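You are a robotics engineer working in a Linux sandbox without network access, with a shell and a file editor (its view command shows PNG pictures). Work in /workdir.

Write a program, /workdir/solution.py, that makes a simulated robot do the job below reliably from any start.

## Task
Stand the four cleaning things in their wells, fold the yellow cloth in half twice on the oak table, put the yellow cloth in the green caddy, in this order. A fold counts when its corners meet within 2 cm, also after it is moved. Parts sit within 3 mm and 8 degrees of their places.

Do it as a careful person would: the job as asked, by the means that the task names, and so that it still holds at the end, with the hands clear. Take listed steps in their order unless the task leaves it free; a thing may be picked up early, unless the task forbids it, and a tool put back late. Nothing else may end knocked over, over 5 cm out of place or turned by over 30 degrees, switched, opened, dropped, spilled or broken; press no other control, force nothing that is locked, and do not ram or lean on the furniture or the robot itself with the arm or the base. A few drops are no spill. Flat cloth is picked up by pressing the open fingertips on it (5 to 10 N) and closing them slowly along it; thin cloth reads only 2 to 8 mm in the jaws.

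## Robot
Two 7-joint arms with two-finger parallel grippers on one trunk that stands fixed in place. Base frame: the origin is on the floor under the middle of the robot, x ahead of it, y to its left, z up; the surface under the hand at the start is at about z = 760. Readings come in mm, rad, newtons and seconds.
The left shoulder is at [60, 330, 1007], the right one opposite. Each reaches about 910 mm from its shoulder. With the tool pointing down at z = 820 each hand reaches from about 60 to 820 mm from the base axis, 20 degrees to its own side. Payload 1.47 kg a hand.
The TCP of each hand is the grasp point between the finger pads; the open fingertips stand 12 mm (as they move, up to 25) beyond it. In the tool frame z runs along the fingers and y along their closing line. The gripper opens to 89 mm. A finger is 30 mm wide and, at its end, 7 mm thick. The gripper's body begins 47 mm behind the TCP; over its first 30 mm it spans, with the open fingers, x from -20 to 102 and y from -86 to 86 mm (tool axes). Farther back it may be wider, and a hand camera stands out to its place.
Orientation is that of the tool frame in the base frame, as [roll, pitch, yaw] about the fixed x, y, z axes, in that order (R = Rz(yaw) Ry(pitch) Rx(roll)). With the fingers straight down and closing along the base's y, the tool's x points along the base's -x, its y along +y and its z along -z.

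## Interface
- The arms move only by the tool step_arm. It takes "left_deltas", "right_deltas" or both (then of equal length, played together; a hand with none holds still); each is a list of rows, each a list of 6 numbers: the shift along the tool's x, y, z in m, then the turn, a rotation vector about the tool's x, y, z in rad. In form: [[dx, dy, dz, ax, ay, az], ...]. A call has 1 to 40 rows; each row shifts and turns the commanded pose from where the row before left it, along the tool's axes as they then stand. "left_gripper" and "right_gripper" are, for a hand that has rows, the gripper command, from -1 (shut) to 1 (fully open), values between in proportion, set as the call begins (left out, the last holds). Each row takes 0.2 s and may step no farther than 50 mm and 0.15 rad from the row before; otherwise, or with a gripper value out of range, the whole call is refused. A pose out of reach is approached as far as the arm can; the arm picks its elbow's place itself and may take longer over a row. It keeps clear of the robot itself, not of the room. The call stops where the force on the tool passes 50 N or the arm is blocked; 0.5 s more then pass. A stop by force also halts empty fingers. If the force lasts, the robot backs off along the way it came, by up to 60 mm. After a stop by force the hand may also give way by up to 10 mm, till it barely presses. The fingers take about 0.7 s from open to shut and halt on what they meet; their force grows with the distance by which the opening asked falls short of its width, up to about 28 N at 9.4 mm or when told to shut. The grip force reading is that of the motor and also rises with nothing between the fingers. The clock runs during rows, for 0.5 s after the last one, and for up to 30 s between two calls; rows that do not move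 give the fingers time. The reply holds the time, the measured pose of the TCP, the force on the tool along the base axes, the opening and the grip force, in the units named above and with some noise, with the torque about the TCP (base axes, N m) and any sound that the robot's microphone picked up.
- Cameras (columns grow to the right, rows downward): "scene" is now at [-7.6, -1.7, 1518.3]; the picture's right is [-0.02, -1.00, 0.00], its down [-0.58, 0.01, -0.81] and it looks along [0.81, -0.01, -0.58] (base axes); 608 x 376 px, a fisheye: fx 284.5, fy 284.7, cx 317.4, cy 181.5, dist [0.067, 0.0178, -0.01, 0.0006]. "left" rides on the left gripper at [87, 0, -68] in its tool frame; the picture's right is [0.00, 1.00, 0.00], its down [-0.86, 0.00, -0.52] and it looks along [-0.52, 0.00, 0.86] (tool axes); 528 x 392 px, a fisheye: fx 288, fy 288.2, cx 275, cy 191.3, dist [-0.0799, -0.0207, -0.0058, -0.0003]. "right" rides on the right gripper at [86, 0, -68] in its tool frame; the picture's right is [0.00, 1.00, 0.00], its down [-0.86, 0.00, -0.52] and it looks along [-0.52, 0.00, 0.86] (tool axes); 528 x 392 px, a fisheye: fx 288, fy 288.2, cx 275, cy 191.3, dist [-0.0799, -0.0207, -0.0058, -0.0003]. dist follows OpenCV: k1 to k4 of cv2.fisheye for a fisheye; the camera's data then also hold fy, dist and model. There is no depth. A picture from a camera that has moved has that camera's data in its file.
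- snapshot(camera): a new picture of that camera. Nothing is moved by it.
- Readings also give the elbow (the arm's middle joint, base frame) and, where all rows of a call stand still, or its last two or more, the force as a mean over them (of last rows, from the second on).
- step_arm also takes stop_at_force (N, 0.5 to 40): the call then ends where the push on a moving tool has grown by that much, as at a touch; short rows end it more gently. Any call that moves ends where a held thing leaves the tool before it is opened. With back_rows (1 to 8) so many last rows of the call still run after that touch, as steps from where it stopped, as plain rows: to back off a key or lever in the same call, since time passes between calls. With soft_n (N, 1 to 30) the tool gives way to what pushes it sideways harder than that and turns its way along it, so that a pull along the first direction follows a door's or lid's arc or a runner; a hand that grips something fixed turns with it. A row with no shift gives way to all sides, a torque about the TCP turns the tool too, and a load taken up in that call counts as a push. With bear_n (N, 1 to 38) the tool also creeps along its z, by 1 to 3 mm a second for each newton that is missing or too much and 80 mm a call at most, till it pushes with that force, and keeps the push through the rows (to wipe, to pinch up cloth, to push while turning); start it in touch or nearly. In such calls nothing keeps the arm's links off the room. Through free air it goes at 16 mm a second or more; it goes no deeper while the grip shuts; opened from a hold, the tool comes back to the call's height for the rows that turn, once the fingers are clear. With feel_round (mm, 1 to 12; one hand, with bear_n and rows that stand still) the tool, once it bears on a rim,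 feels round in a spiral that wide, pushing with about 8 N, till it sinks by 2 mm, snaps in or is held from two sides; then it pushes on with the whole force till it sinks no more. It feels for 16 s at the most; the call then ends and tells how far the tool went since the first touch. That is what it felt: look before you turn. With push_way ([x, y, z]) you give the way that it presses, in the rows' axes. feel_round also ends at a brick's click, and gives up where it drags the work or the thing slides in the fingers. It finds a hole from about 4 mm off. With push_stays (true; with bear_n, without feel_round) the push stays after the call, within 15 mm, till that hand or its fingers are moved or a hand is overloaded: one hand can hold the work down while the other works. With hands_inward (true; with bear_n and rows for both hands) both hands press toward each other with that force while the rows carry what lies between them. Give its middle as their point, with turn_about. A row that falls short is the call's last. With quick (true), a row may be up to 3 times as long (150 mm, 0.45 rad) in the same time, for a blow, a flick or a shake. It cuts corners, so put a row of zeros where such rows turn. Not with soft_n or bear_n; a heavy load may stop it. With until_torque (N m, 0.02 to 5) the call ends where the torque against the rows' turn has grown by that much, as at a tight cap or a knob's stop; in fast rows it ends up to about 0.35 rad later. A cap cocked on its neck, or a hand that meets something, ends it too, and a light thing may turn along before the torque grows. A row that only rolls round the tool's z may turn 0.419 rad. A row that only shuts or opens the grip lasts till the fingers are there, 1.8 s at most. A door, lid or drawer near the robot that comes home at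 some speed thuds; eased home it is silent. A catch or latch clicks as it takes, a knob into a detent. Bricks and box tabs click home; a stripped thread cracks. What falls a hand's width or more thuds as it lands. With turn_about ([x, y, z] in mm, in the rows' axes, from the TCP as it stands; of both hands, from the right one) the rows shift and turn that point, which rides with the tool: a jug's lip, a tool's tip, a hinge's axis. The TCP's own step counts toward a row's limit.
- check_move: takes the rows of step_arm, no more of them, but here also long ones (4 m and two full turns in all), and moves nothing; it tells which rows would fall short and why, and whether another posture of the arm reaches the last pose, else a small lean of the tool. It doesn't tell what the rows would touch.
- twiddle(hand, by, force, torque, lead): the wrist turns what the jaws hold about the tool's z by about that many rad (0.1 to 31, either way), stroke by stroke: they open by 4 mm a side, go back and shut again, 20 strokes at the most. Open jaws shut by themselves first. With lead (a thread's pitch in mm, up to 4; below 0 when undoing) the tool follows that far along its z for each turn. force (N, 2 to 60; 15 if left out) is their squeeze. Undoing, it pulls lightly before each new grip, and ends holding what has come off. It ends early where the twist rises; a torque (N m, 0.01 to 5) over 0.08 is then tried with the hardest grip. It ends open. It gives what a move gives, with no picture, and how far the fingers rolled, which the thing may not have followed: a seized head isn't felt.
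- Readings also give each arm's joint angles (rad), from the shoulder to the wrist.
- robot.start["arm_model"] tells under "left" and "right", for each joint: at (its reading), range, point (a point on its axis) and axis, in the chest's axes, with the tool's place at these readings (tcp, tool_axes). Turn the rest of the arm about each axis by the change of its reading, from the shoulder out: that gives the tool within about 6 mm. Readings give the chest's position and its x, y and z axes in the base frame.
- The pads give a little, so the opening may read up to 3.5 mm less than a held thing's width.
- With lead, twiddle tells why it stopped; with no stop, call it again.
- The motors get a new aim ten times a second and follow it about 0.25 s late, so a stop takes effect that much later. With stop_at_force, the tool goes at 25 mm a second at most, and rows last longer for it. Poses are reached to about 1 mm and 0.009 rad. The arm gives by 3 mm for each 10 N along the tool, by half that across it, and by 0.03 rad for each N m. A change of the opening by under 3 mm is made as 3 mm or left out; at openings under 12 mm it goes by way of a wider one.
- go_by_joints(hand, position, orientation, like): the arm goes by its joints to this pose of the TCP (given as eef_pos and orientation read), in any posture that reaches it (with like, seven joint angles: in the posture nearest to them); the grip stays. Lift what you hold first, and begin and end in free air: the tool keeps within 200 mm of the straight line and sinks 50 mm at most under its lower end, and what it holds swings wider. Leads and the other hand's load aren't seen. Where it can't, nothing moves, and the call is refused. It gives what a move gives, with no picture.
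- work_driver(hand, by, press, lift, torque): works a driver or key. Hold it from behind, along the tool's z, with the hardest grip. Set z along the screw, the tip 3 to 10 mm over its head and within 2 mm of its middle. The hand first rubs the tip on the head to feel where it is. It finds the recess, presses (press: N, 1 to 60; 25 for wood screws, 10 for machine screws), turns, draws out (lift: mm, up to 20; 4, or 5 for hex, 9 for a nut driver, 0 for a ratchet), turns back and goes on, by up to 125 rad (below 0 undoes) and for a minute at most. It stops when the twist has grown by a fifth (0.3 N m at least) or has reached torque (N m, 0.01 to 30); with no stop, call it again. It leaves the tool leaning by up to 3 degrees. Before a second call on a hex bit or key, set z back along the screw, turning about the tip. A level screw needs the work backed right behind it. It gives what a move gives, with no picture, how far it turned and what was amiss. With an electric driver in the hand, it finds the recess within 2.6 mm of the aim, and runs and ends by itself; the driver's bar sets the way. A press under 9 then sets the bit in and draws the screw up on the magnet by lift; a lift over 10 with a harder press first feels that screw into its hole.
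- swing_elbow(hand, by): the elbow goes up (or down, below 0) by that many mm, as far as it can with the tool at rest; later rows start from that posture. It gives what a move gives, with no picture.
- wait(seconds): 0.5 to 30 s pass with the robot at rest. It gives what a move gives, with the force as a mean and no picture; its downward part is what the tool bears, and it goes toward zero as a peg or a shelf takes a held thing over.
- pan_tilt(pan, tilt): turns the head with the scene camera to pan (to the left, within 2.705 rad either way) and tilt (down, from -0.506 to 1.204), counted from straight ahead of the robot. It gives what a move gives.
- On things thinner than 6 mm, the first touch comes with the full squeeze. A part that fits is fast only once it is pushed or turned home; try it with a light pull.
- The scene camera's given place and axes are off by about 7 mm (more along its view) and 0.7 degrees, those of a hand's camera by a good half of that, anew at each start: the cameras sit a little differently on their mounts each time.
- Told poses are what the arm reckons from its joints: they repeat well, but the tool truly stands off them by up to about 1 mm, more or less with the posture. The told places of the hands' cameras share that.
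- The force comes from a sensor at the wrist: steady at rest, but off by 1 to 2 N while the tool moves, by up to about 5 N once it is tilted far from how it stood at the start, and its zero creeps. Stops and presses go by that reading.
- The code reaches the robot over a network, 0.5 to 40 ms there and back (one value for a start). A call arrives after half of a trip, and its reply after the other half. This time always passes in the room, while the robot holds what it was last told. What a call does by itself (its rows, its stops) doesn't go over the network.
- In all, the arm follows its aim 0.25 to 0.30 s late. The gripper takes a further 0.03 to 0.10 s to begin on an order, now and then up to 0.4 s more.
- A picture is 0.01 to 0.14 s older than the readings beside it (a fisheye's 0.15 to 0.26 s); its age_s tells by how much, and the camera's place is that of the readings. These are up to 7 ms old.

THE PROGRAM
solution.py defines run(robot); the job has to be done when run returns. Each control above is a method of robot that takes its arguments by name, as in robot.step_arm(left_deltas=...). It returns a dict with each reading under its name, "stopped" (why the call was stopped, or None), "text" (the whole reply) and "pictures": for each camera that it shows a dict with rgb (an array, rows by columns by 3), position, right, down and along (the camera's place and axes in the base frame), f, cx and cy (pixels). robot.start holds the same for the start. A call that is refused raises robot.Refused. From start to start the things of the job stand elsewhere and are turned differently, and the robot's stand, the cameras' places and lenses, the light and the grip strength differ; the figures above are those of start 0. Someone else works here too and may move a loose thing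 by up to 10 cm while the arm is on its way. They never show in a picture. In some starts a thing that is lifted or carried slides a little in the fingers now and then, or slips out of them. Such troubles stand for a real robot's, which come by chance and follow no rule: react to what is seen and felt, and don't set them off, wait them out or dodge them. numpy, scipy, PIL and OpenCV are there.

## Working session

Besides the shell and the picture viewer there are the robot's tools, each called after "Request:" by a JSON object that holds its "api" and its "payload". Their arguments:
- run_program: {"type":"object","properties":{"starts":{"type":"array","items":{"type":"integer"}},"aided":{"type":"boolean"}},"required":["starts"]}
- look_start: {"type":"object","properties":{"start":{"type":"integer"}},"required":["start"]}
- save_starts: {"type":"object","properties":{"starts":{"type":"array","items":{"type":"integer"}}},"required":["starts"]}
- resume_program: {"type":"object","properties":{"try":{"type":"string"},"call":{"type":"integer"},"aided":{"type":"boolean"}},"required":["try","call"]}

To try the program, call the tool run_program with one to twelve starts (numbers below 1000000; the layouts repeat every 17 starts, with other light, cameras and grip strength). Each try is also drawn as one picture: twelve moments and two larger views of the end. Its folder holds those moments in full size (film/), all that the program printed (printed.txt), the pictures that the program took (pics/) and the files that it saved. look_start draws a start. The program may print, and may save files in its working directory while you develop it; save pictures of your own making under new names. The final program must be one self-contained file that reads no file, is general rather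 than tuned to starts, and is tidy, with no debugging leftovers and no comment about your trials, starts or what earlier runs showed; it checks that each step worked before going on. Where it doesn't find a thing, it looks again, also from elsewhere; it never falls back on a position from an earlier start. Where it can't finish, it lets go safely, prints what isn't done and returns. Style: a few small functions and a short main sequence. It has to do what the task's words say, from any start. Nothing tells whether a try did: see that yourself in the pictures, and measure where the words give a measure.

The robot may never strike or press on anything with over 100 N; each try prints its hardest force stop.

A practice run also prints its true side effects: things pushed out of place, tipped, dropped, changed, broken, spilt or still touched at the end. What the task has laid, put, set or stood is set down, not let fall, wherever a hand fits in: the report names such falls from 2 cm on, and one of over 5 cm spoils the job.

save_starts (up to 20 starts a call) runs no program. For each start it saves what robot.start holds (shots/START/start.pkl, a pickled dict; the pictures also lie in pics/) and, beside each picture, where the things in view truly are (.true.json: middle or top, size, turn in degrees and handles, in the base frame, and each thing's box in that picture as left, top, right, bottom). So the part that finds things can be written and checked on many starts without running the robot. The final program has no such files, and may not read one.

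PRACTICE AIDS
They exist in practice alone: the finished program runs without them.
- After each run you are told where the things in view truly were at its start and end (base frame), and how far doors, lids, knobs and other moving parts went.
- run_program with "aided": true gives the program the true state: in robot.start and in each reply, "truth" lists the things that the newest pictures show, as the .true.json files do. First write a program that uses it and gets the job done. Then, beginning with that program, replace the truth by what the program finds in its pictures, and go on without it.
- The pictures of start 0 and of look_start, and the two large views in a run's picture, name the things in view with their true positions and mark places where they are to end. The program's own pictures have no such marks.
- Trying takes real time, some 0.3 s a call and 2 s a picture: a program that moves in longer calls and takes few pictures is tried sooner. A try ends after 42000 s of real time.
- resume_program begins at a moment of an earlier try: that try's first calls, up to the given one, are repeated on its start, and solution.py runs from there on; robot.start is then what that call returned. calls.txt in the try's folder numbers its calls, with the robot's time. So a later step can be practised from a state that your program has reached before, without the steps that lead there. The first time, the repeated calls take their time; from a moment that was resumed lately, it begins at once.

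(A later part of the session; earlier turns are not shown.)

```bash
cd /workdir; ls; ls src dev; cat mk.sh
```

```text
__pycache__
dev
lg.py
mk.sh
mont.py
pics
runs
shots
solution.py
src
start0
summ.py
tops.py
v
dev:
b2.py
base.py
cal.py
cam.py
e1.py
e10.py
e11.py
e12.py
e13.py
e14.py
e15.py
e16.py
e17.py
e18.py
e19.py
e2.py
e20.py
e21.py
e22.py
e23.py
e3.py
e4.py
e5.py
e6.py
e7.py
e8.py
e9.py
ik.py
l3.py
l4.py
l5.py
l6.py
l7.py
m1.py
mounts.pkl
off.py
shim.py
t1.py
t10.py
t11.py
t12.py
t13.py
t14.py
t15.py
t16.py
t17.py
t2.py
t3.py
t4.py
t5.py
t6.py
t7.py
t8.py
t9.py
wrap.py

src:
p1.py
p2.py
p3.py
#!/bin/bash
# usage: mk.sh [dev main]
cd /workdir
if [ -z "$1" ]; then cat src/p?.py > solution.py; else cat src/p?.py dev/shim.py dev/$1.py > solution.py; fi
python -c "import ast;ast.parse(open('solution.py').read())" && wc -l solution.py
```

```bash
cd /workdir; cat src/p1.py
```

```text
"""Stand the cleaning things in their wells, fold the cloth twice and lay it in the caddy.

Lengths are in mm and angles in rad, in the robot's base frame. A hand pose is the vector
(x, y, z, yaw, lean x, lean y); at yaw 0 the hand's camera is on the side toward the robot.
"""
import copy
import itertools
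from collections import namedtuple

import cv2
import numpy as np
from numpy import pi
from numpy.linalg import norm
from scipy.optimize import least_squares
from scipy.spatial.transform import Rotation

LEFT, RIGHT = BOTH = ('left', 'right')
SHOULDER = {LEFT: np.array([60., 330, 1007]), RIGHT: np.array([60., -330, 1007])}
CAMERA = np.array([87., 0, -68])     # in the tool's axes
TABLE, TRAY, RIM = 760., 764., 786.  # heights of the table, the caddy's floor and its rim
WELL_ROW = -94.4                     # along the caddy, from its middle

# grip: height of the grip; well: place across the caddy; profile: (height, radius);
# marks: (height, colours seen there), the first one on the top.
Item = namedtuple('Item', 'name grip well profile marks')
ITEMS = (
    Item('lens brush', 50, -77.2, ((0, 8.8), (1, 9), (40, 8.8), (60, 7), (72, 9.8), (80, 10.5), (87, 8.3), (90, 4.5)),
         ((88, 'dark'), (76, 'dark'), (40, 'red'), (25, 'red'), (10, 'red'))),
    Item('swab tube', 62, -36.4, ((0, 11.8), (1, 12), (74, 12), (75, 12.5), (86, 12.5), (88, 11.5)),
         ((88, 'orange'), (82, 'orange'), (68, 'white'), (40, 'white orange'), (7, 'white'))),
    Item('alcohol bottle', 56, 11.6, ((0, 13.7), (3, 15), (60, 15), (70, 9.5), (89, 9.5), (90, 9.2)),
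         ((90, 'white'), (83, 'white'), (55, 'teal brown'), (30, 'teal brown'), (6, 'brown'))),
    Item('screen spray', 78, 66.4, ((0, 17.3), (2, 18), (84, 18), (92, 9.5), (114, 9.5), (116, 8.5)),
         ((116, 'blue'), (106, 'blue'), (76, 'white'), (40, 'white blue'), (7, 'white'))),
)


class Failed(Exception):
    """A step did not work."""


# ---------------------------------------------------------------- geometry

def unit(v):
    return np.asarray(v, float) / norm(v)


def angle(v):
    return np.arctan2(v[1], v[0])


def heading(a):
    return np.stack([np.cos(a), np.sin(a)], -1)


def turned(v, a):
    return np.asarray(v, float) @ np.array([heading(a), heading(a + pi / 2)])


def wrap(a, low=-pi, period=2 * pi):
    return (a - low) % period + low


def at_height(xy, z):
    xy = np.asarray(xy, float)
    return np.concatenate([xy, (0 * xy[..., 0] + z)[..., None]], -1)


def grid(centre, half, step=1.):
    """The points of a square, indexed by x and y."""
    s = np.arange(-half, half + step / 2, step)
    return np.stack(np.meshgrid(centre[0] + s, centre[1] + s, indexing='ij'), -1)


def peak(score):
    return np.unravel_index(score.argmax(), score.shape)


# ---------------------------------------------------------------- seeing

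def colour_masks(rgb):
    """Sorts pixels by their channels' ratios and by their brightness against the table's."""
    r, g, b = cv2.split(cv2.GaussianBlur(rgb, (0, 0), .8) + 2)
    wood = (g < .58 * r) & (b < .36 * g)
    light = np.maximum(r, b) / (np.median(r[wood]) if wood.any() else 90)
    g, b = g / r, b / g
    return dict(
        wood=wood, red=(g < .3) & (b > .3), brown=(g < .62) & (light < .64),
        orange=(g > .35) & (g < .7) & (b > .2) & (light > .65),
        white=(g > .57) & (g < 1.15) & (b > .62) & (b < 1.25) & (light > .5),
        dark=(g > .55) & (g < 1.2) & (b > .6) & (light < .62) & (light > .06),
        blue=(g > .9) & (b > 1.25), teal=(g > 1.05) & (b > .8) & (b < 1.3),
        green=(g > 1.2) & (b < .9), yellow=(g > .64) & (g < 1.1) & (b < .55))


class View:
    """A picture of a hand's camera with that camera's place."""

    def __init__(self, picture, opening):
        self.rgb = picture['rgb'].astype(np.float32)
        self.place = np.array(picture['position'], float)
        u, _, v = np.linalg.svd(np.column_stack([picture[k] for k in ('right', 'down', 'along')]))
        self.axes = u @ v
        self.focal = np.array([picture['f'], picture['fy']])
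        self.centre = np.array([picture['cx'], picture['cy']])
        self.angles = np.linspace(0, 1.05, 500)
        self.radii = self.angles * np.polyval([*picture['dist'][::-1], 1], self.angles ** 2)
        rows, columns = np.indices(self.rgb.shape[:2])
        below, aside = rows - self.centre[1] - 28, abs(columns - self.centre[0])
        fingers = (aside < 16 + 1.3 * opening + .6 * below) & ((aside > 1.1 * opening - 8) | (below > 70))
        self.clear = np.uint8(~((below > 0) & fingers | (below > 105)))
        self.masks = colour_masks(self.rgb)
        smooth = cv2.GaussianBlur(self.rgb, (0, 0), .6) + 4
        self.tone = np.dstack([smooth / smooth.sum(2, keepdims=True), .2 * np.log(smooth.sum(2))])

    def hide(self, points):
        """Leaves out what lies behind these points."""
        cv2.fillConvexPoly(self.clear, cv2.convexHull(np.int32(self.pixels(points).clip(-2000, 2000))), 0)

    def corrected(self, mount):
        """The view with the camera shifted and turned on its mount."""
        view = copy.copy(self)
        view.place = self.place + self.axes @ mount[:3]
        view.axes = self.axes @ Rotation.from_rotvec(mount[3:] / 300).as_matrix()
        return view

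    def pixels(self, points):
        v = (points - self.place) @ self.axes
        r = np.hypot(v[..., 0], v[..., 1]) + 1e-9
        bent = np.interp(np.arctan2(r, v[..., 2]), self.angles, self.radii, right=9)
        return v[..., :2] * (bent / r)[..., None] * self.focal + self.centre

    def on_table(self, pixels):
        w = (pixels - self.centre) / self.focal
        r = norm(w, axis=-1, keepdims=True) + 1e-9
        a = np.interp(r, self.radii, self.angles)
        ray = np.concatenate([w * np.sin(a) / r, np.cos(a)], -1) @ self.axes.T
        return self.place[:2] + ray[..., :2] * (TABLE - self.place[2]) / ray[..., 2:]

    def sample(self, image, points):
        """The values of an image of this view at a two-dimensional array of points."""
        return cv2.remap(np.float32(image), np.float32(self.pixels(points)), None, cv2.INTER_LINEAR)

    def colour(self, names):
        """The mask of the unhidden pixels that have one of the named colours."""
        return np.any([self.masks[name] for name in names.split()], 0) * self.clear

    def map(self, names, xy, z):
        """Where, of a grid of places at one height, the named colours are seen."""
        return self.sample(self.colour(names), at_height(xy, z))


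def grain_matches(a, b, centre, half=200):
    """Pairs of pixels at which two views show the same grain of the table."""
    xy = grid(centre, half)
    bare = a.map('wood', xy, TABLE) * b.map('wood', xy, TABLE)
    grain = [v.sample(v.rgb[..., :2].sum(2), at_height(xy, TABLE)) for v in (a, b)]
    grain = [cv2.GaussianBlur(g, (0, 0), 1) / (cv2.GaussianBlur(g, (0, 0), 8) + 5) for g in grain]
    pairs = []
    for i, j in itertools.product(range(40, 2 * half - 40, 24), repeat=2):
        patch = np.s_[i - 24:i + 25, j - 24:j + 25]
        if bare[patch].mean() > .93:
            score = cv2.matchTemplate(grain[1][i - 40:i + 41, j - 40:j + 41], grain[0][patch], cv2.TM_CCOEFF_NORMED)
            if score.max() > .7:
                pairs.append([a.pixels(at_height(xy[i, j], TABLE)),
                              b.pixels(at_height(xy[i, j] + peak(score) - 16, TABLE))])
    return np.reshape(pairs, (-1, 2, 2))


def fit_mount(views, centre):
    """The error of a camera's mount that makes its views agree on the table's grain."""
    matches = [(a, b, grain_matches(a, b, centre)) for a, b in itertools.combinations(views, 2)]

    def misfit(mount):
        apart = [a.corrected(mount).on_table(m[:, 0]) - b.corrected(mount).on_table(m[:, 1]) for a, b, m in matches]
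        return np.concatenate([np.concatenate(apart).ravel(), mount / 4])
    return least_squares(misfit, np.zeros(6), loss='soft_l1', f_scale=.7).x


def edge_strength(view, points, normals, weights, shifts):
    """For each shift of an outline, how strongly the picture changes across it."""
    points = points + at_height(shifts.reshape(-1, 1, 2), 0)
    inner, outer = (view.sample(view.rgb, points + at_height(side * normals, 0)) for side in (-.7, .7))
    change = np.sqrt(norm((inner - outer) * [.6, .8, 1.4], axis=2) + 4)
    return (change @ weights).reshape(shifts.shape[:-1])


def silhouette(view, item, foot):
    """Points and outward normals of the outline that an upright item shows to a view."""
    height, radius = np.transpose(item.profile)
    z = np.unique(np.r_[np.arange(0, height[-1], 2.), height])
    r, z = np.interp(z, height, radius), z + foot[2]
    scale = (view.place[2] - foot[2]) / (view.place[2] - z)
    middles, radii = (foot - view.place)[:2] * scale[:, None], r * scale
    around = heading(np.linspace(0, 2 * pi, 72, endpoint=False))
    rings = middles[:, None] + radii[:, None, None] * around
    ring, k = np.nonzero((norm(rings[:, :, None] - middles, axis=3) > radii - .02).all(2))
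    return at_height(foot[:2] + r[ring, None] * around[k], z[ring]), around[k]


def likeness(view, item, xy, base):
    """For a grid of places, how well a view shows the item's colours there, set off from both sides."""
    toward = view.place[:2] - xy
    toward /= norm(toward, axis=2, keepdims=True) + 1e-9
    aside, marks = turned(toward, pi / 2), []
    for k, (z, names) in enumerate(item.marks):
        r = np.interp(z, *np.transpose(item.profile))
        front = xy + (k > 0) * r * toward
        on, *beside = (view.sample(view.tone, at_height(front + side * max(r + 7, 15) * aside, base + z))
                       for side in (0, 1, -1))
        contrast = norm(beside - on, axis=3).min(0)
        mark = view.map(names, front, base + z) * (contrast / .14).clip(0, 1)
        marks.append(.6 * mark + .4 * cv2.dilate(mark, None))
    ground = np.maximum(*(view.map('wood orange', xy + side * aside, base) for side in (26, -26)))
    return cv2.GaussianBlur(marks[0] ** .5 * np.mean(marks[1:], 0) ** 1.5 * (1 + np.maximum(ground, base > TABLE)) / 2, (0, 0), 1)


def fit_item(views, item, foot, up_to=120):
    """The foot of an upright item, refined on its outline up to a height."""
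    for shifts in (grid((0, 0), 8, .8), grid((0, 0), 1.5, .1)):
        outlines = [silhouette(view, item, foot) for view in views]
        strength = sum(edge_strength(view, points, normals, points[:, 2] < foot[2] + up_to, shifts)
                       for view, (points, normals) in zip(views, outlines))
        foot = foot + at_height(shifts[peak(strength)], 0)
    return foot


def find_item(views, item, centre, half, base=TABLE):
    """The foot of an upright item within a square, or None."""
    xy = grid(centre, half, 2)
    scores = [likeness(view, item, xy, base) for view in views]
    best = peak(np.sum(np.power(scores, 3), 0))
    seen = [view for view, score in zip(views, scores) if score[best] > .42]
    return fit_item(seen, item, at_height(xy[best], base)) if seen else None


class Caddy(namedtuple('Caddy', 'middle yaw')):
    """The caddy's place; its yaw points from the wells to the tray."""

    def point(self, along, across=0.):
        return self.middle + turned(np.stack(np.broadcast_arrays(along, across), -1), self.yaw)

    def well(self, item):
        return self.point(WELL_ROW, item.well)

    def outline(self):
        """Points and outward normals of the wells' mouths and of the foam around them."""
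        around, s = heading(np.linspace(0, 2 * pi, 48, endpoint=False)), np.linspace(-.85, .85, 24)
        points = [self.well(item) + (width_of(item) / 2 + .5) * around for item in ITEMS]
        normals = [around] * len(ITEMS)
        for side in (-1, 1):
            points += [self.point(WELL_ROW + 28.4 * side, 92 * s), self.point(WELL_ROW + 28 * s, 92.4 * side)]
            normals += [heading(self.yaw + a + 0 * s) for a in (0, pi / 2)]
        return at_height(np.concatenate(points), RIM), np.concatenate(normals)


def width_of(item):
    return 2 * item.profile[1][1]


def fit_caddy(views, caddy, half):
    """The caddy's place, refined on the edges that the views show."""
    for half, step in ((half, 1), (1.6, .2)):
        shifts, points = grid((0, 0), half, step), caddy.outline()[0]
        seen = [view.sample(cv2.erode(view.clear, np.ones((9, 9))), points[None])[0] for view in views]
        turns = [Caddy(caddy.point(WELL_ROW) - WELL_ROW * heading(yaw), yaw)
                 for yaw in caddy.yaw + np.arange(-4, 5) * step / 90]
        strength = np.array([sum(edge_strength(view, *c.outline(), weights, shifts)
                                 for view, weights in zip(views, seen)) for c in turns])
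        k, i, j = peak(strength)
        caddy = Caddy(turns[k].middle + shifts[i, j], turns[k].yaw)
    return caddy


def find_caddy(views, centre, half, yaws=np.arange(0, 2 * pi, .05)):
    """The caddy with its middle within a square, or None. A part of it may be hidden."""
    xy, local = grid(centre, half + 172, 4), grid((0, 0), 172, 4)
    green, dark, wood = (np.mean([v.map(c, xy, RIM) for v in views], 0) for c in ('green', 'dark', 'wood'))
    scores = []
    for yaw in yaws:
        along, across = np.moveaxis(turned(local, -yaw), 2, 0)
        inside = (abs(along) < 126) & (abs(across) < 96)
        tray = inside & (along > -66)
        parts = ((green, 2. * tray - 1), (dark, .5 * (inside & ~tray)), (wood, -1. * inside))
        scores.append(sum(cv2.matchTemplate(seen, np.float32(part), cv2.TM_CCORR) for seen, part in parts))
    k, i, j = peak(np.array(scores))
    if scores[k][i, j] < 400:
        return None
    return fit_caddy(views, Caddy(grid(centre, half, 4)[i, j], yaws[k]), 11)
```

```bash
cd /workdir; cat src/p2.py src/p3.py
```

```text
# ---------------------------------------------------------------- moving

def pose(point, yaw, lean=(0, 0)):
    return np.array([*point, yaw, *lean], float)


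def tool_axes(q):
    leaning = Rotation.from_rotvec([q[5], -q[4], 0]) * Rotation.from_rotvec([0, 0, q[3]])
    return leaning.as_matrix() @ np.diag([-1., 1, -1])


def pose_of(point, axes, near):
    """The pose with these tool axes, its yaw within half a turn of `near`."""
    lean = axes[:2, 2] / (norm(axes[:2, 2]) + 1e-12) * np.arccos(np.clip(-axes[2, 2], -1, 1))
    return pose(point, wrap(-angle(tool_axes(pose(point, 0, lean)).T @ axes[:, 0]), near - pi), lean)


def raised(q, by):
    return q + [0, 0, by, 0, 0, 0]


def azimuth(hand, point):
    return angle(point[:2] - SHOULDER[hand][:2])


def stretch_of(hand, q):
    """How far the wrist is from the shoulder; the arm allows 645 mm."""
    z = tool_axes(q)[:, 2]
    wrist = q[:3] - 247 * z - SHOULDER[hand]
    return np.hypot(wrist @ z, norm(wrist - (wrist @ z) * z) - 76)


def reaching(hand, point, yaw, lean=(0, 0), part=(0, 0, 0), limit=625):
    """The pose that brings a part of the tool to a point, leaning outward if the arm needs it."""
    for extra in np.arange(0, 1, .02):
        q = pose(point, yaw, lean + extra * heading(azimuth(hand, point)))
        q[:3] -= tool_axes(q) @ part
        if stretch_of(hand, q) < limit:
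            break
    return q


class Arms:
    """The robot with its newest readings. A goal is a dict of poses by hand."""

    def __init__(self, robot):
        self.robot, self.state = robot, robot.start
        self.mounts = {hand: np.zeros(6) for hand in BOTH}

    def read(self, hand, name):
        return np.array(self.state[f'{hand}_{name}'], float)

    def pose(self, hand):
        point = self.read(hand, 'eef_pos')
        roll = self.read(hand, 'joint angles')[6] * (1 if hand == LEFT else -1)
        axes = Rotation.from_euler('xyz', self.read(hand, 'orientation')).as_matrix()
        return pose_of(point, axes, azimuth(hand, point) + roll - pi)

    def step(self, rows, opening=None, **options):
        """Plays rows, given by hand, and returns why they were stopped, or None."""
        for hand in rows:
            options[hand + '_deltas'] = np.array(rows[hand], float).tolist()
            if opening is not None:
                options[hand + '_gripper'] = float(np.clip(opening / 44.4 - 1, -1, 1))
        self.state = self.robot.step_arm(**options)
        return self.state['stopped']

    def stay(self, hands, count=1, **options):
        return self.step({hand: np.zeros((count, 6)) for hand in hands}, **options)

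    def attempt(self, *goals, stride=45, **options):
        """Moves straight from goal to goal and returns why that was stopped, or None."""
        hands = list(goals[0])
        way = [np.array([self.pose(hand) for hand in hands])]
        for goal in goals:
            change = np.array([goal[hand] for hand in hands]) - way[-1]
            count = max(1, *norm(change[:, :3], axis=1) / stride, *norm(change[:, 3:], axis=1) / .125)
            way += list(np.linspace(way[-1], way[-1] + change, int(np.ceil(count)) + 1)[1:])
        rows = np.array([[[*tool_axes(a).T @ (b - a)[:3] / 1000,
                           *Rotation.from_matrix(tool_axes(a).T @ tool_axes(b)).as_rotvec()]
                          for a, b in zip(before, after)] for before, after in zip(way, way[1:])])
        for first in range(0, len(rows), 40):
            if self.step(dict(zip(hands, rows[first:first + 40].swapaxes(0, 1))), **options):
                break
        return self.state['stopped']

    def move(self, *goals, **options):
        """Moves through the goals and makes sure of the last one."""
        for way in (goals, goals[-1:]):
            stopped = self.attempt(*way, **options)
            if stopped and 'left the tool' in stopped:
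                stopped = self.attempt(*way, **options)
            if stopped:
                raise Failed(f'the arm was stopped ({stopped})')
            short = max(norm((self.pose(hand) - q)[:3]) for hand, q in goals[-1].items())
            if short < 12:
                return
        raise Failed('a place is out of reach')

    def lift(self, hands, by, **options):
        poses = {hand: raised(self.pose(hand), by) for hand in hands}
        self.move({hand: reaching(hand, q[:3], q[3], q[4:], limit=642) for hand, q in poses.items()}, **options)

    def look(self, hand):
        self.robot.wait(seconds=.5)
        picture = self.robot.snapshot(camera=hand)['pictures'][hand]
        return View(picture, self.read(hand, 'grip_width')).corrected(self.mounts[hand])


def viewpoint(hand, xy, z, yaw):
    """The pose whose camera looks nearly straight down from this place."""
    return reaching(hand, at_height(xy, z), yaw, -.4 * heading(yaw), CAMERA)


def survey(arms):
    """Looks over the table from four sides with each hand and calibrates the cameras on that."""
    views = {hand: [] for hand in BOTH}
    arms.lift(BOTH, 60, opening=0)
    for x, y, yaw in ((540, 260, -.5), (590, 230, -pi / 2), (620, 320, -pi), (590, 370, -1.45 * pi)):
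        arms.move({LEFT: viewpoint(LEFT, (x, y), 1150, yaw), RIGHT: viewpoint(RIGHT, (x, y - 600), 1150, yaw)})
        for hand in BOTH:
            views[hand].append(arms.look(hand))
    for hand in BOTH:
        arms.mounts[hand] = fit_mount(views[hand], (640, SHOULDER[hand][1] * .9))
    return [view.corrected(arms.mounts[hand]) for hand in BOTH for view in views[hand]]


# ---------------------------------------------------------------- the cleaning things

CRUISE = 890  # a height that clears all four things


class Bench:
    """What has been seen of the table: the caddy and the foot of each item."""

    def __init__(self, arms):
        self.arms = arms
        views = survey(arms)
        self.caddy = find_caddy(views, (580, 100), 260) or self.search(find_caddy)
        self.feet = {item: find_item(views[:4], item, (620, 300), 320) for item in ITEMS}

    def search(self, find):
        """Looks from one place after another till something is found."""
        for x, y in itertools.product((520, 700), (420, 220, 20)):
            self.arms.move({LEFT: viewpoint(LEFT, (x, y), 1130, -pi)}, opening=0)
            found = find([self.arms.look(LEFT)], (x, y), 220)
            if found is not None:
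                return found
        raise Failed('it is nowhere to be seen')

    def others(self, item):
        return {other: foot for other, foot in self.feet.items() if other != item and foot is not None}

    def follow_caddy(self, view):
        """Notes where the caddy is now and tells whether it has been moved."""
        before = self.caddy
        found = find_caddy([view], before.middle, 120, before.yaw + np.arange(-10, 11) * .05) or before
        moved = norm(found.point(WELL_ROW) - before.point(WELL_ROW)) > 20
        self.caddy = found if moved else fit_caddy([view], before, 6)
        return moved


def holding(item, foot, yaw, lean):
    """The pose that holds an item upright, the hand leaning about its closing line."""
    return pose(foot + [0, 0, item.grip], yaw, -lean * heading(yaw))


def room_for_hand(q, opening, feet):
    """The gap that the hand and its line of sight, coming down to this pose, leave to the items on these feet."""
    gaps = [25]
    for item, foot in feet.items():
        axis = foot + np.outer(np.arange(item.profile[-1][0], -100, -8), [0, 0, 1])
        x, y, z = ((axis - q[:3]) @ tool_axes(q)).T
        across = abs(y) - np.interp(-z, [-25, 0, 40], [opening / 2 + 10, opening / 2 + 25, 86])
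        along = np.maximum(-20 - x, x - np.where(z < -38, 105, 20))
        gaps.extend((np.hypot(across.clip(0), along.clip(0)) - width_of(item) / 2)[z < 35])
        gaps.append(np.hypot(x[0] - np.clip(x[0], 0, 60), y[0]) / 2)
    return min(gaps)


def best_yaw(item, foot, lean, others):
    """The yaw at which the left hand can best hold an item at this place, and how good it is."""
    def worth(turn):
        q = holding(item, foot, outward + turn, lean)
        excess = max(stretch_of(LEFT, raised(q, by)) - 638 for by in (0, 60))
        return room_for_hand(q, width_of(item) + 20, others) - 3 * max(excess, 0) - 2 * abs(turn)
    outward = azimuth(LEFT, foot) - pi
    turn = max(np.linspace(-2.4, 2.4, 33), key=worth)
    return outward + turn, worth(turn)


def above(q, z):
    """The pose at another height, drawn in toward the left shoulder if the arm needs it."""
    q = raised(q, z - q[2])
    while stretch_of(LEFT, q) > 638:
        q[:2] -= 3 * heading(azimuth(LEFT, q))
    return q


def pick_item(bench, item):
    """Grips the item where it stands now and lifts it. Returns the hand's lean and the grip's height."""
    arms, others = bench.arms, bench.others(item)
    for _ in range(5):
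        if bench.feet[item] is None:
            bench.feet[item] = bench.search(lambda views, *square: find_item(views, item, *square))
        foot, well = bench.feet[item], at_height(bench.caddy.well(item), TRAY)
        lean = max((0, .15, .3, .45), key=lambda a: sum(best_yaw(item, p, a, others)[1] for p in (foot, well)) - 30 * a)
        yaw = best_yaw(item, foot, lean, others)[0]
        arms.move({LEFT: above(holding(item, foot, yaw, lean), CRUISE + 30)}, opening=width_of(item) + 20)
        bench.feet[item] = seen = find_item([arms.look(LEFT)], item, foot, 120)
        if seen is not None and norm(seen - foot) < 8:
            break
    else:
        raise Failed('it was not seen standing still')
    grip = holding(item, seen, yaw, lean)
    arms.move({LEFT: above(grip, TABLE + item.profile[-1][0] + 35)}, {LEFT: grip}, stride=20)
    arms.stay([LEFT], opening=0)
    height = arms.pose(LEFT)[2] - TABLE
    arms.move({LEFT: raised(grip, 40)}, {LEFT: above(grip, CRUISE + item.grip)}, stride=30)
    if abs(arms.read(LEFT, 'grip_width') - width_of(item) + 1) > 3:
        raise Failed('it is not in the jaws')
    return lean, height


def insert_item(bench, item, lean, height):
    """Lowers the held item into its well, aiming by one picture of both, and lets go."""
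    arms = bench.arms

    def carrying(xy, z):
        return {LEFT: above(pose(at_height(xy, 0), yaw, -lean * heading(yaw)), z + height)}

    def look_past_item():
        view, foot = arms.look(LEFT), arms.pose(LEFT)[:3] - [0, 0, height]
        seen = fit_item([view], item, foot, 25)
        view.hide(silhouette(view, item, seen)[0])
        return bench.follow_caddy(view), (foot - seen)[:2]

    for miss in ((0, 0), (0, 0), (0, 0), (1.2, 0), (-1.2, 0), (0, 1.2), (0, -1.2), (2.4, 0), (-2.4, 0)):
        yaw = best_yaw(item, at_height(bench.caddy.well(item), TRAY), lean, bench.others(item))[0]
        arms.move(carrying(bench.caddy.point(-40), CRUISE + 30))
        look_past_item()
        arms.move(*(carrying(bench.caddy.well(item), z) for z in (CRUISE, RIM + 14)), stride=30)
        moved, offset = look_past_item()
        aim = bench.caddy.well(item) + offset + turned(miss, yaw)
        if not moved:
            arms.attempt(carrying(aim, RIM + 8), carrying(aim, TRAY - 5), stride=4, stop_at_force=4)
            if arms.pose(LEFT)[2] < TRAY + height + 8:
                break
            height = arms.pose(LEFT)[2] - RIM
        arms.move(carrying(arms.pose(LEFT)[:2], CRUISE))
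    else:
        raise Failed('it does not go into its well')
    arms.stay([LEFT], opening=width_of(item) + 14)
    arms.move({LEFT: raised(arms.pose(LEFT), 60)}, {LEFT: above(arms.pose(LEFT), CRUISE + 30)}, stride=25)
    bench.feet[item] = at_height(bench.caddy.well(item), TRAY)
```

```bash
cd /workdir; cat dev/shim.py dev/m1.py dev/off.py; cat lg.py tops.py
```

```text
# ======== development shim
import time, traceback, json, pickle, warnings
warnings.simplefilter('ignore')
_LOG = open('log.txt', 'w'); _T = {}; _S = {'calls': 0, 'pics': [], 't0': time.time(), 'stack': []}
def _r(x):
    if isinstance(x, (np.ndarray, float, np.floating)): return np.round(x, 2 if np.max(np.abs(x), initial=0) < 10 else 1).tolist()
    if isinstance(x, Item): return x.name
    if isinstance(x, (tuple, list)): return [_r(y) for y in x]
    if isinstance(x, dict): return {_r(k): _r(v) for k, v in x.items()}
    return x if isinstance(x, (str, int, bool, type(None))) else '.'
def log(*a): print(*[_r(x) for x in a], file=_LOG, flush=True)
class _Spy:
    def __init__(s, r): s.r = r; s.start = r.start; s.Refused = r.Refused; s.note(r.start)
    def note(s, rep):
        for x in rep.get('truth') or []: _T[x['name'] + ('T' if 'top' in x else '')] = x
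        if 'left_eef_pos' in rep: _S['s'] = rep
    def __getattr__(s, n):
        def f(**k):
            rep = getattr(s.r, n)(**k); s.note(rep); _S['calls'] += 1
            if n == 'snapshot':
                _S['pics'].append(dict(call=_S['calls'], cam=k['camera'], where=[f.name for f in traceback.extract_stack()[:-1] if 'solution' in f.filename and f.name not in ('g', 'run', 'look')],
                    state={a: b for a, b in _S['s'].items() if a.startswith(('left_', 'right_'))}, truth={a: b for a, b in _T.items() if a in _KEEP}))
                json.dump(_S['pics'], open('pics.json', 'w'))
            elif rep.get('stopped') or 'feel_round' in k:
                log('   ! call', _S['calls'], [a for a in k if not a.endswith(('deltas', 'gripper'))], (rep.get("stopped") or "")[:110].replace("the force on the tool changed by as much as was asked; the commanded pose now li","touch"), *_hands([h for h in BOTH if h + '_deltas' in k]), rep['text'][:260] if 'feel_round' in k else '')
            return rep
        return f
_KEEP = [i.name for i in ITEMS] + ['green caddy', 'yellow cloth']
def _hands(hs=BOTH):
    s = _S['s']; return [f"{h[0]}{np.round(s[h+'_eef_pos'],1).tolist()} F{s[h+'_contact_force']} w{s[h+'_grip_width']}" for h in hs]
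def _truth(name, a):
    it = [x for x in a if isinstance(x, Item)]
    if it and it[0].name in _T:
        t = _T[it[0].name]; return ['T', t['centre'], t.get('tilt')]
    if 'caddy' in name and 'green caddy' in _T: return ['T', _T['green caddy']['centre'][:2], round(np.radians(_T['green caddy']['yaw']) % (2 * pi), 3)]
    c = _T.get('yellow cloth')
    if c and name in _CLOTH:
        o = np.array(c['own_corners']); return ['T', o.astype(int).tolist(), 'gaps', [round(float(norm(o[i] - o[j]))) for i, j in ((0, 3), (1, 2), (0, 1), (2, 3))], 'max', round(float(norm(o[:, None] - o, axis=2).max())), c['lies_open']]
    return []
_CLOTH = ()
def _watch(*names):
    for name in names:
        def make(f, name):
            def g(*a, **k):
                try: r = f(*a, **k)
                except Exception as e:
                    log('XX', name, repr(e)[:160], 'line', [t.lineno for t in traceback.extract_tb(e.__traceback__) if t.name != 'g'], *_hands(), *_truth(name, a), 'c', _S['calls']); raise
                log(name, *[x for x in a if isinstance(x, (Item, str))], '->', r, *_truth(name, a), 'c', _S['calls'], 't', _S['s']['t']); return r
            return g
        if name in globals(): globals()[name] = make(globals()[name], name)
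def _main(robot, body):
    try: body(_Spy(robot))
    except Exception: log('EXC', [l.strip() for l in traceback.format_exc().splitlines() if 'line' in l or l[0] != ' '][-4:])
    log('END t', _S['s']['t'], 'wall', round(time.time() - _S['t0']))
_watch('fit_mount','find_item','fit_caddy','pick_item','insert_item')
_fi=fit_item
def fit_item(v,i,f,h=120):
    r=_fi(v,i,f,h)
    if h==25 and f[2]<850: log('   held',(r-f)[:2],'true',np.array(_T[i.name]['centre'])-f-[0,0,i.profile[-1][0]/2],_T[i.name]['tilt'])
    return r
def _body(robot):
    arms=Arms(robot); bench=Bench(arms)
    arms.move({RIGHT:pose((420,-420,1050),-1.4*pi)})
    for item in sorted(ITEMS,key=lambda i:norm(bench.caddy.well(i)-SHOULDER[LEFT][:2])):
        insert_item(bench,item,*pick_item(bench,item))
    arms.move({LEFT:viewpoint(LEFT,bench.caddy.point(20),1080,-pi)},opening=0); v=arms.look(LEFT); bench.follow_caddy(v)
    for item in ITEMS: find_item([v],item,bench.caddy.well(item),20,TRAY); log('  well',bench.caddy.well(item))
def run(robot): _main(robot,_body)
import sys,glob,json,re,os; sys.path.insert(0,'/workdir')
exec(''.join(open(f).read() for f in sorted(glob.glob('/workdir/src/p?.py'))))
R=lambda x:None if x is None else np.round(x,1).tolist()
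def pics(folder,mounts=None):
    P=json.load(open(folder+'/pics.json')); F=[f for f in sorted(glob.glob(folder+'/pics/*.png')) if not os.path.basename(f).startswith('000')]
    M=mounts or [np.array(json.loads(m)) for m in re.findall(r'fit_mount -> (\[.*?\])',open(folder+'/log.txt').read())]
    for p,f in zip(P,F[len(F)-len(P):]):
        d=json.load(open(f[:-4]+'.json')); d['rgb']=cv2.imread(f)[...,::-1].copy(); p['raw']=View(d,p['state'][p['cam']+'_grip_width']); p['file']=f; p['rgb']=d['rgb']
        p['view']=p['raw'].corrected(M[BOTH.index(p['cam'])]) if M else p['raw']
    return P
def crop(p,centre,r=110,z=2,pts=(),gain=1.6,text=''):
    im=cv2.resize(np.uint8(np.clip(p['rgb']*gain,0,255)),None,fx=z,fy=z,interpolation=cv2.INTER_CUBIC)
    for Q in pts:
        for q in p['view'].pixels(Q): cv2.circle(im,tuple((q*z+(z-1)/2+.5).astype(int)),0,(0,255,255),-1)
    u=np.clip(p['view'].pixels(np.array(centre,float)),0,[527,391]); u=(u*z).astype(int); im=cv2.copyMakeBorder(im,r*z,r*z,r*z,r*z,0)[u[1]:u[1]+2*r*z,u[0]:u[0]+2*r*z].copy()
    cv2.putText(im,text,(3,14),0,.5,(255,255,0)); return im
def sheet(ims,cols,out='v/a.png'):
    ims=ims+[0*ims[0]]*(-len(ims)%cols); cv2.imwrite(out,np.vstack([np.hstack(ims[i:i+cols]) for i in range(0,len(ims),cols)])[...,::-1])
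def nearest_item(p):
    q=np.array(p['state']['left_eef_pos']); return min(ITEMS,key=lambda i:norm(np.array(p['truth'][i.name]['centre'])[:2]-q[:2]))
import sys,re,glob
for f in sorted(glob.glob(f'runs/{int(sys.argv[1]):03d}_start*/log.txt')):
    print('==',f.split('/')[1]); prev=''
    for l in open(f):
        l=re.sub(r' wall \d+','',l.rstrip())
        if l.startswith('   cloth'): prev=l.split(); continue
        if l.startswith('   gaps'): l='  '+prev[1]+' '+l[24:]+' open '+prev[-2]
        if len(sys.argv)>2 and not re.search(sys.argv[2],l): continue
        print(l[:170])
import sys,glob; sys.path.insert(0,'dev')
from cam import *
# top views (right camera high above the table) of a run, one column per start: tops.py run first n res [starts]
cols=[]; a=int(sys.argv[2]); n=int(sys.argv[3]); res=float(sys.argv[4]); only=sys.argv[5:]
for d in sorted(glob.glob(f'runs/{int(sys.argv[1]):03d}_start*')):
    if only and d.split('start')[1] not in only: continue
    ims=[]
    for f in sorted(glob.glob(d+'/pics/*right.png'))[1:]:
        c=load(f)
        if c.p[2]>1000 and c.R[2,2]<-.95:
            x,y=np.round(c.p[:2]); im=c.ortho(x-230,x+190,y-210,y+210,762,res); im=np.clip(im*150./np.percentile(im[...,0],60),0,255).astype(np.uint8)
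            cv2.putText(im,d[9:]+' '+f[-13:-10],(2,12),0,.45,(255,255,255)); ims.append(im)
    ims=ims[a:][:n]
    if ims: ims+=[0*ims[0]]*(n-len(ims)); cols.append(np.vstack(ims))
wr('v/a.png',np.hstack(cols))
```

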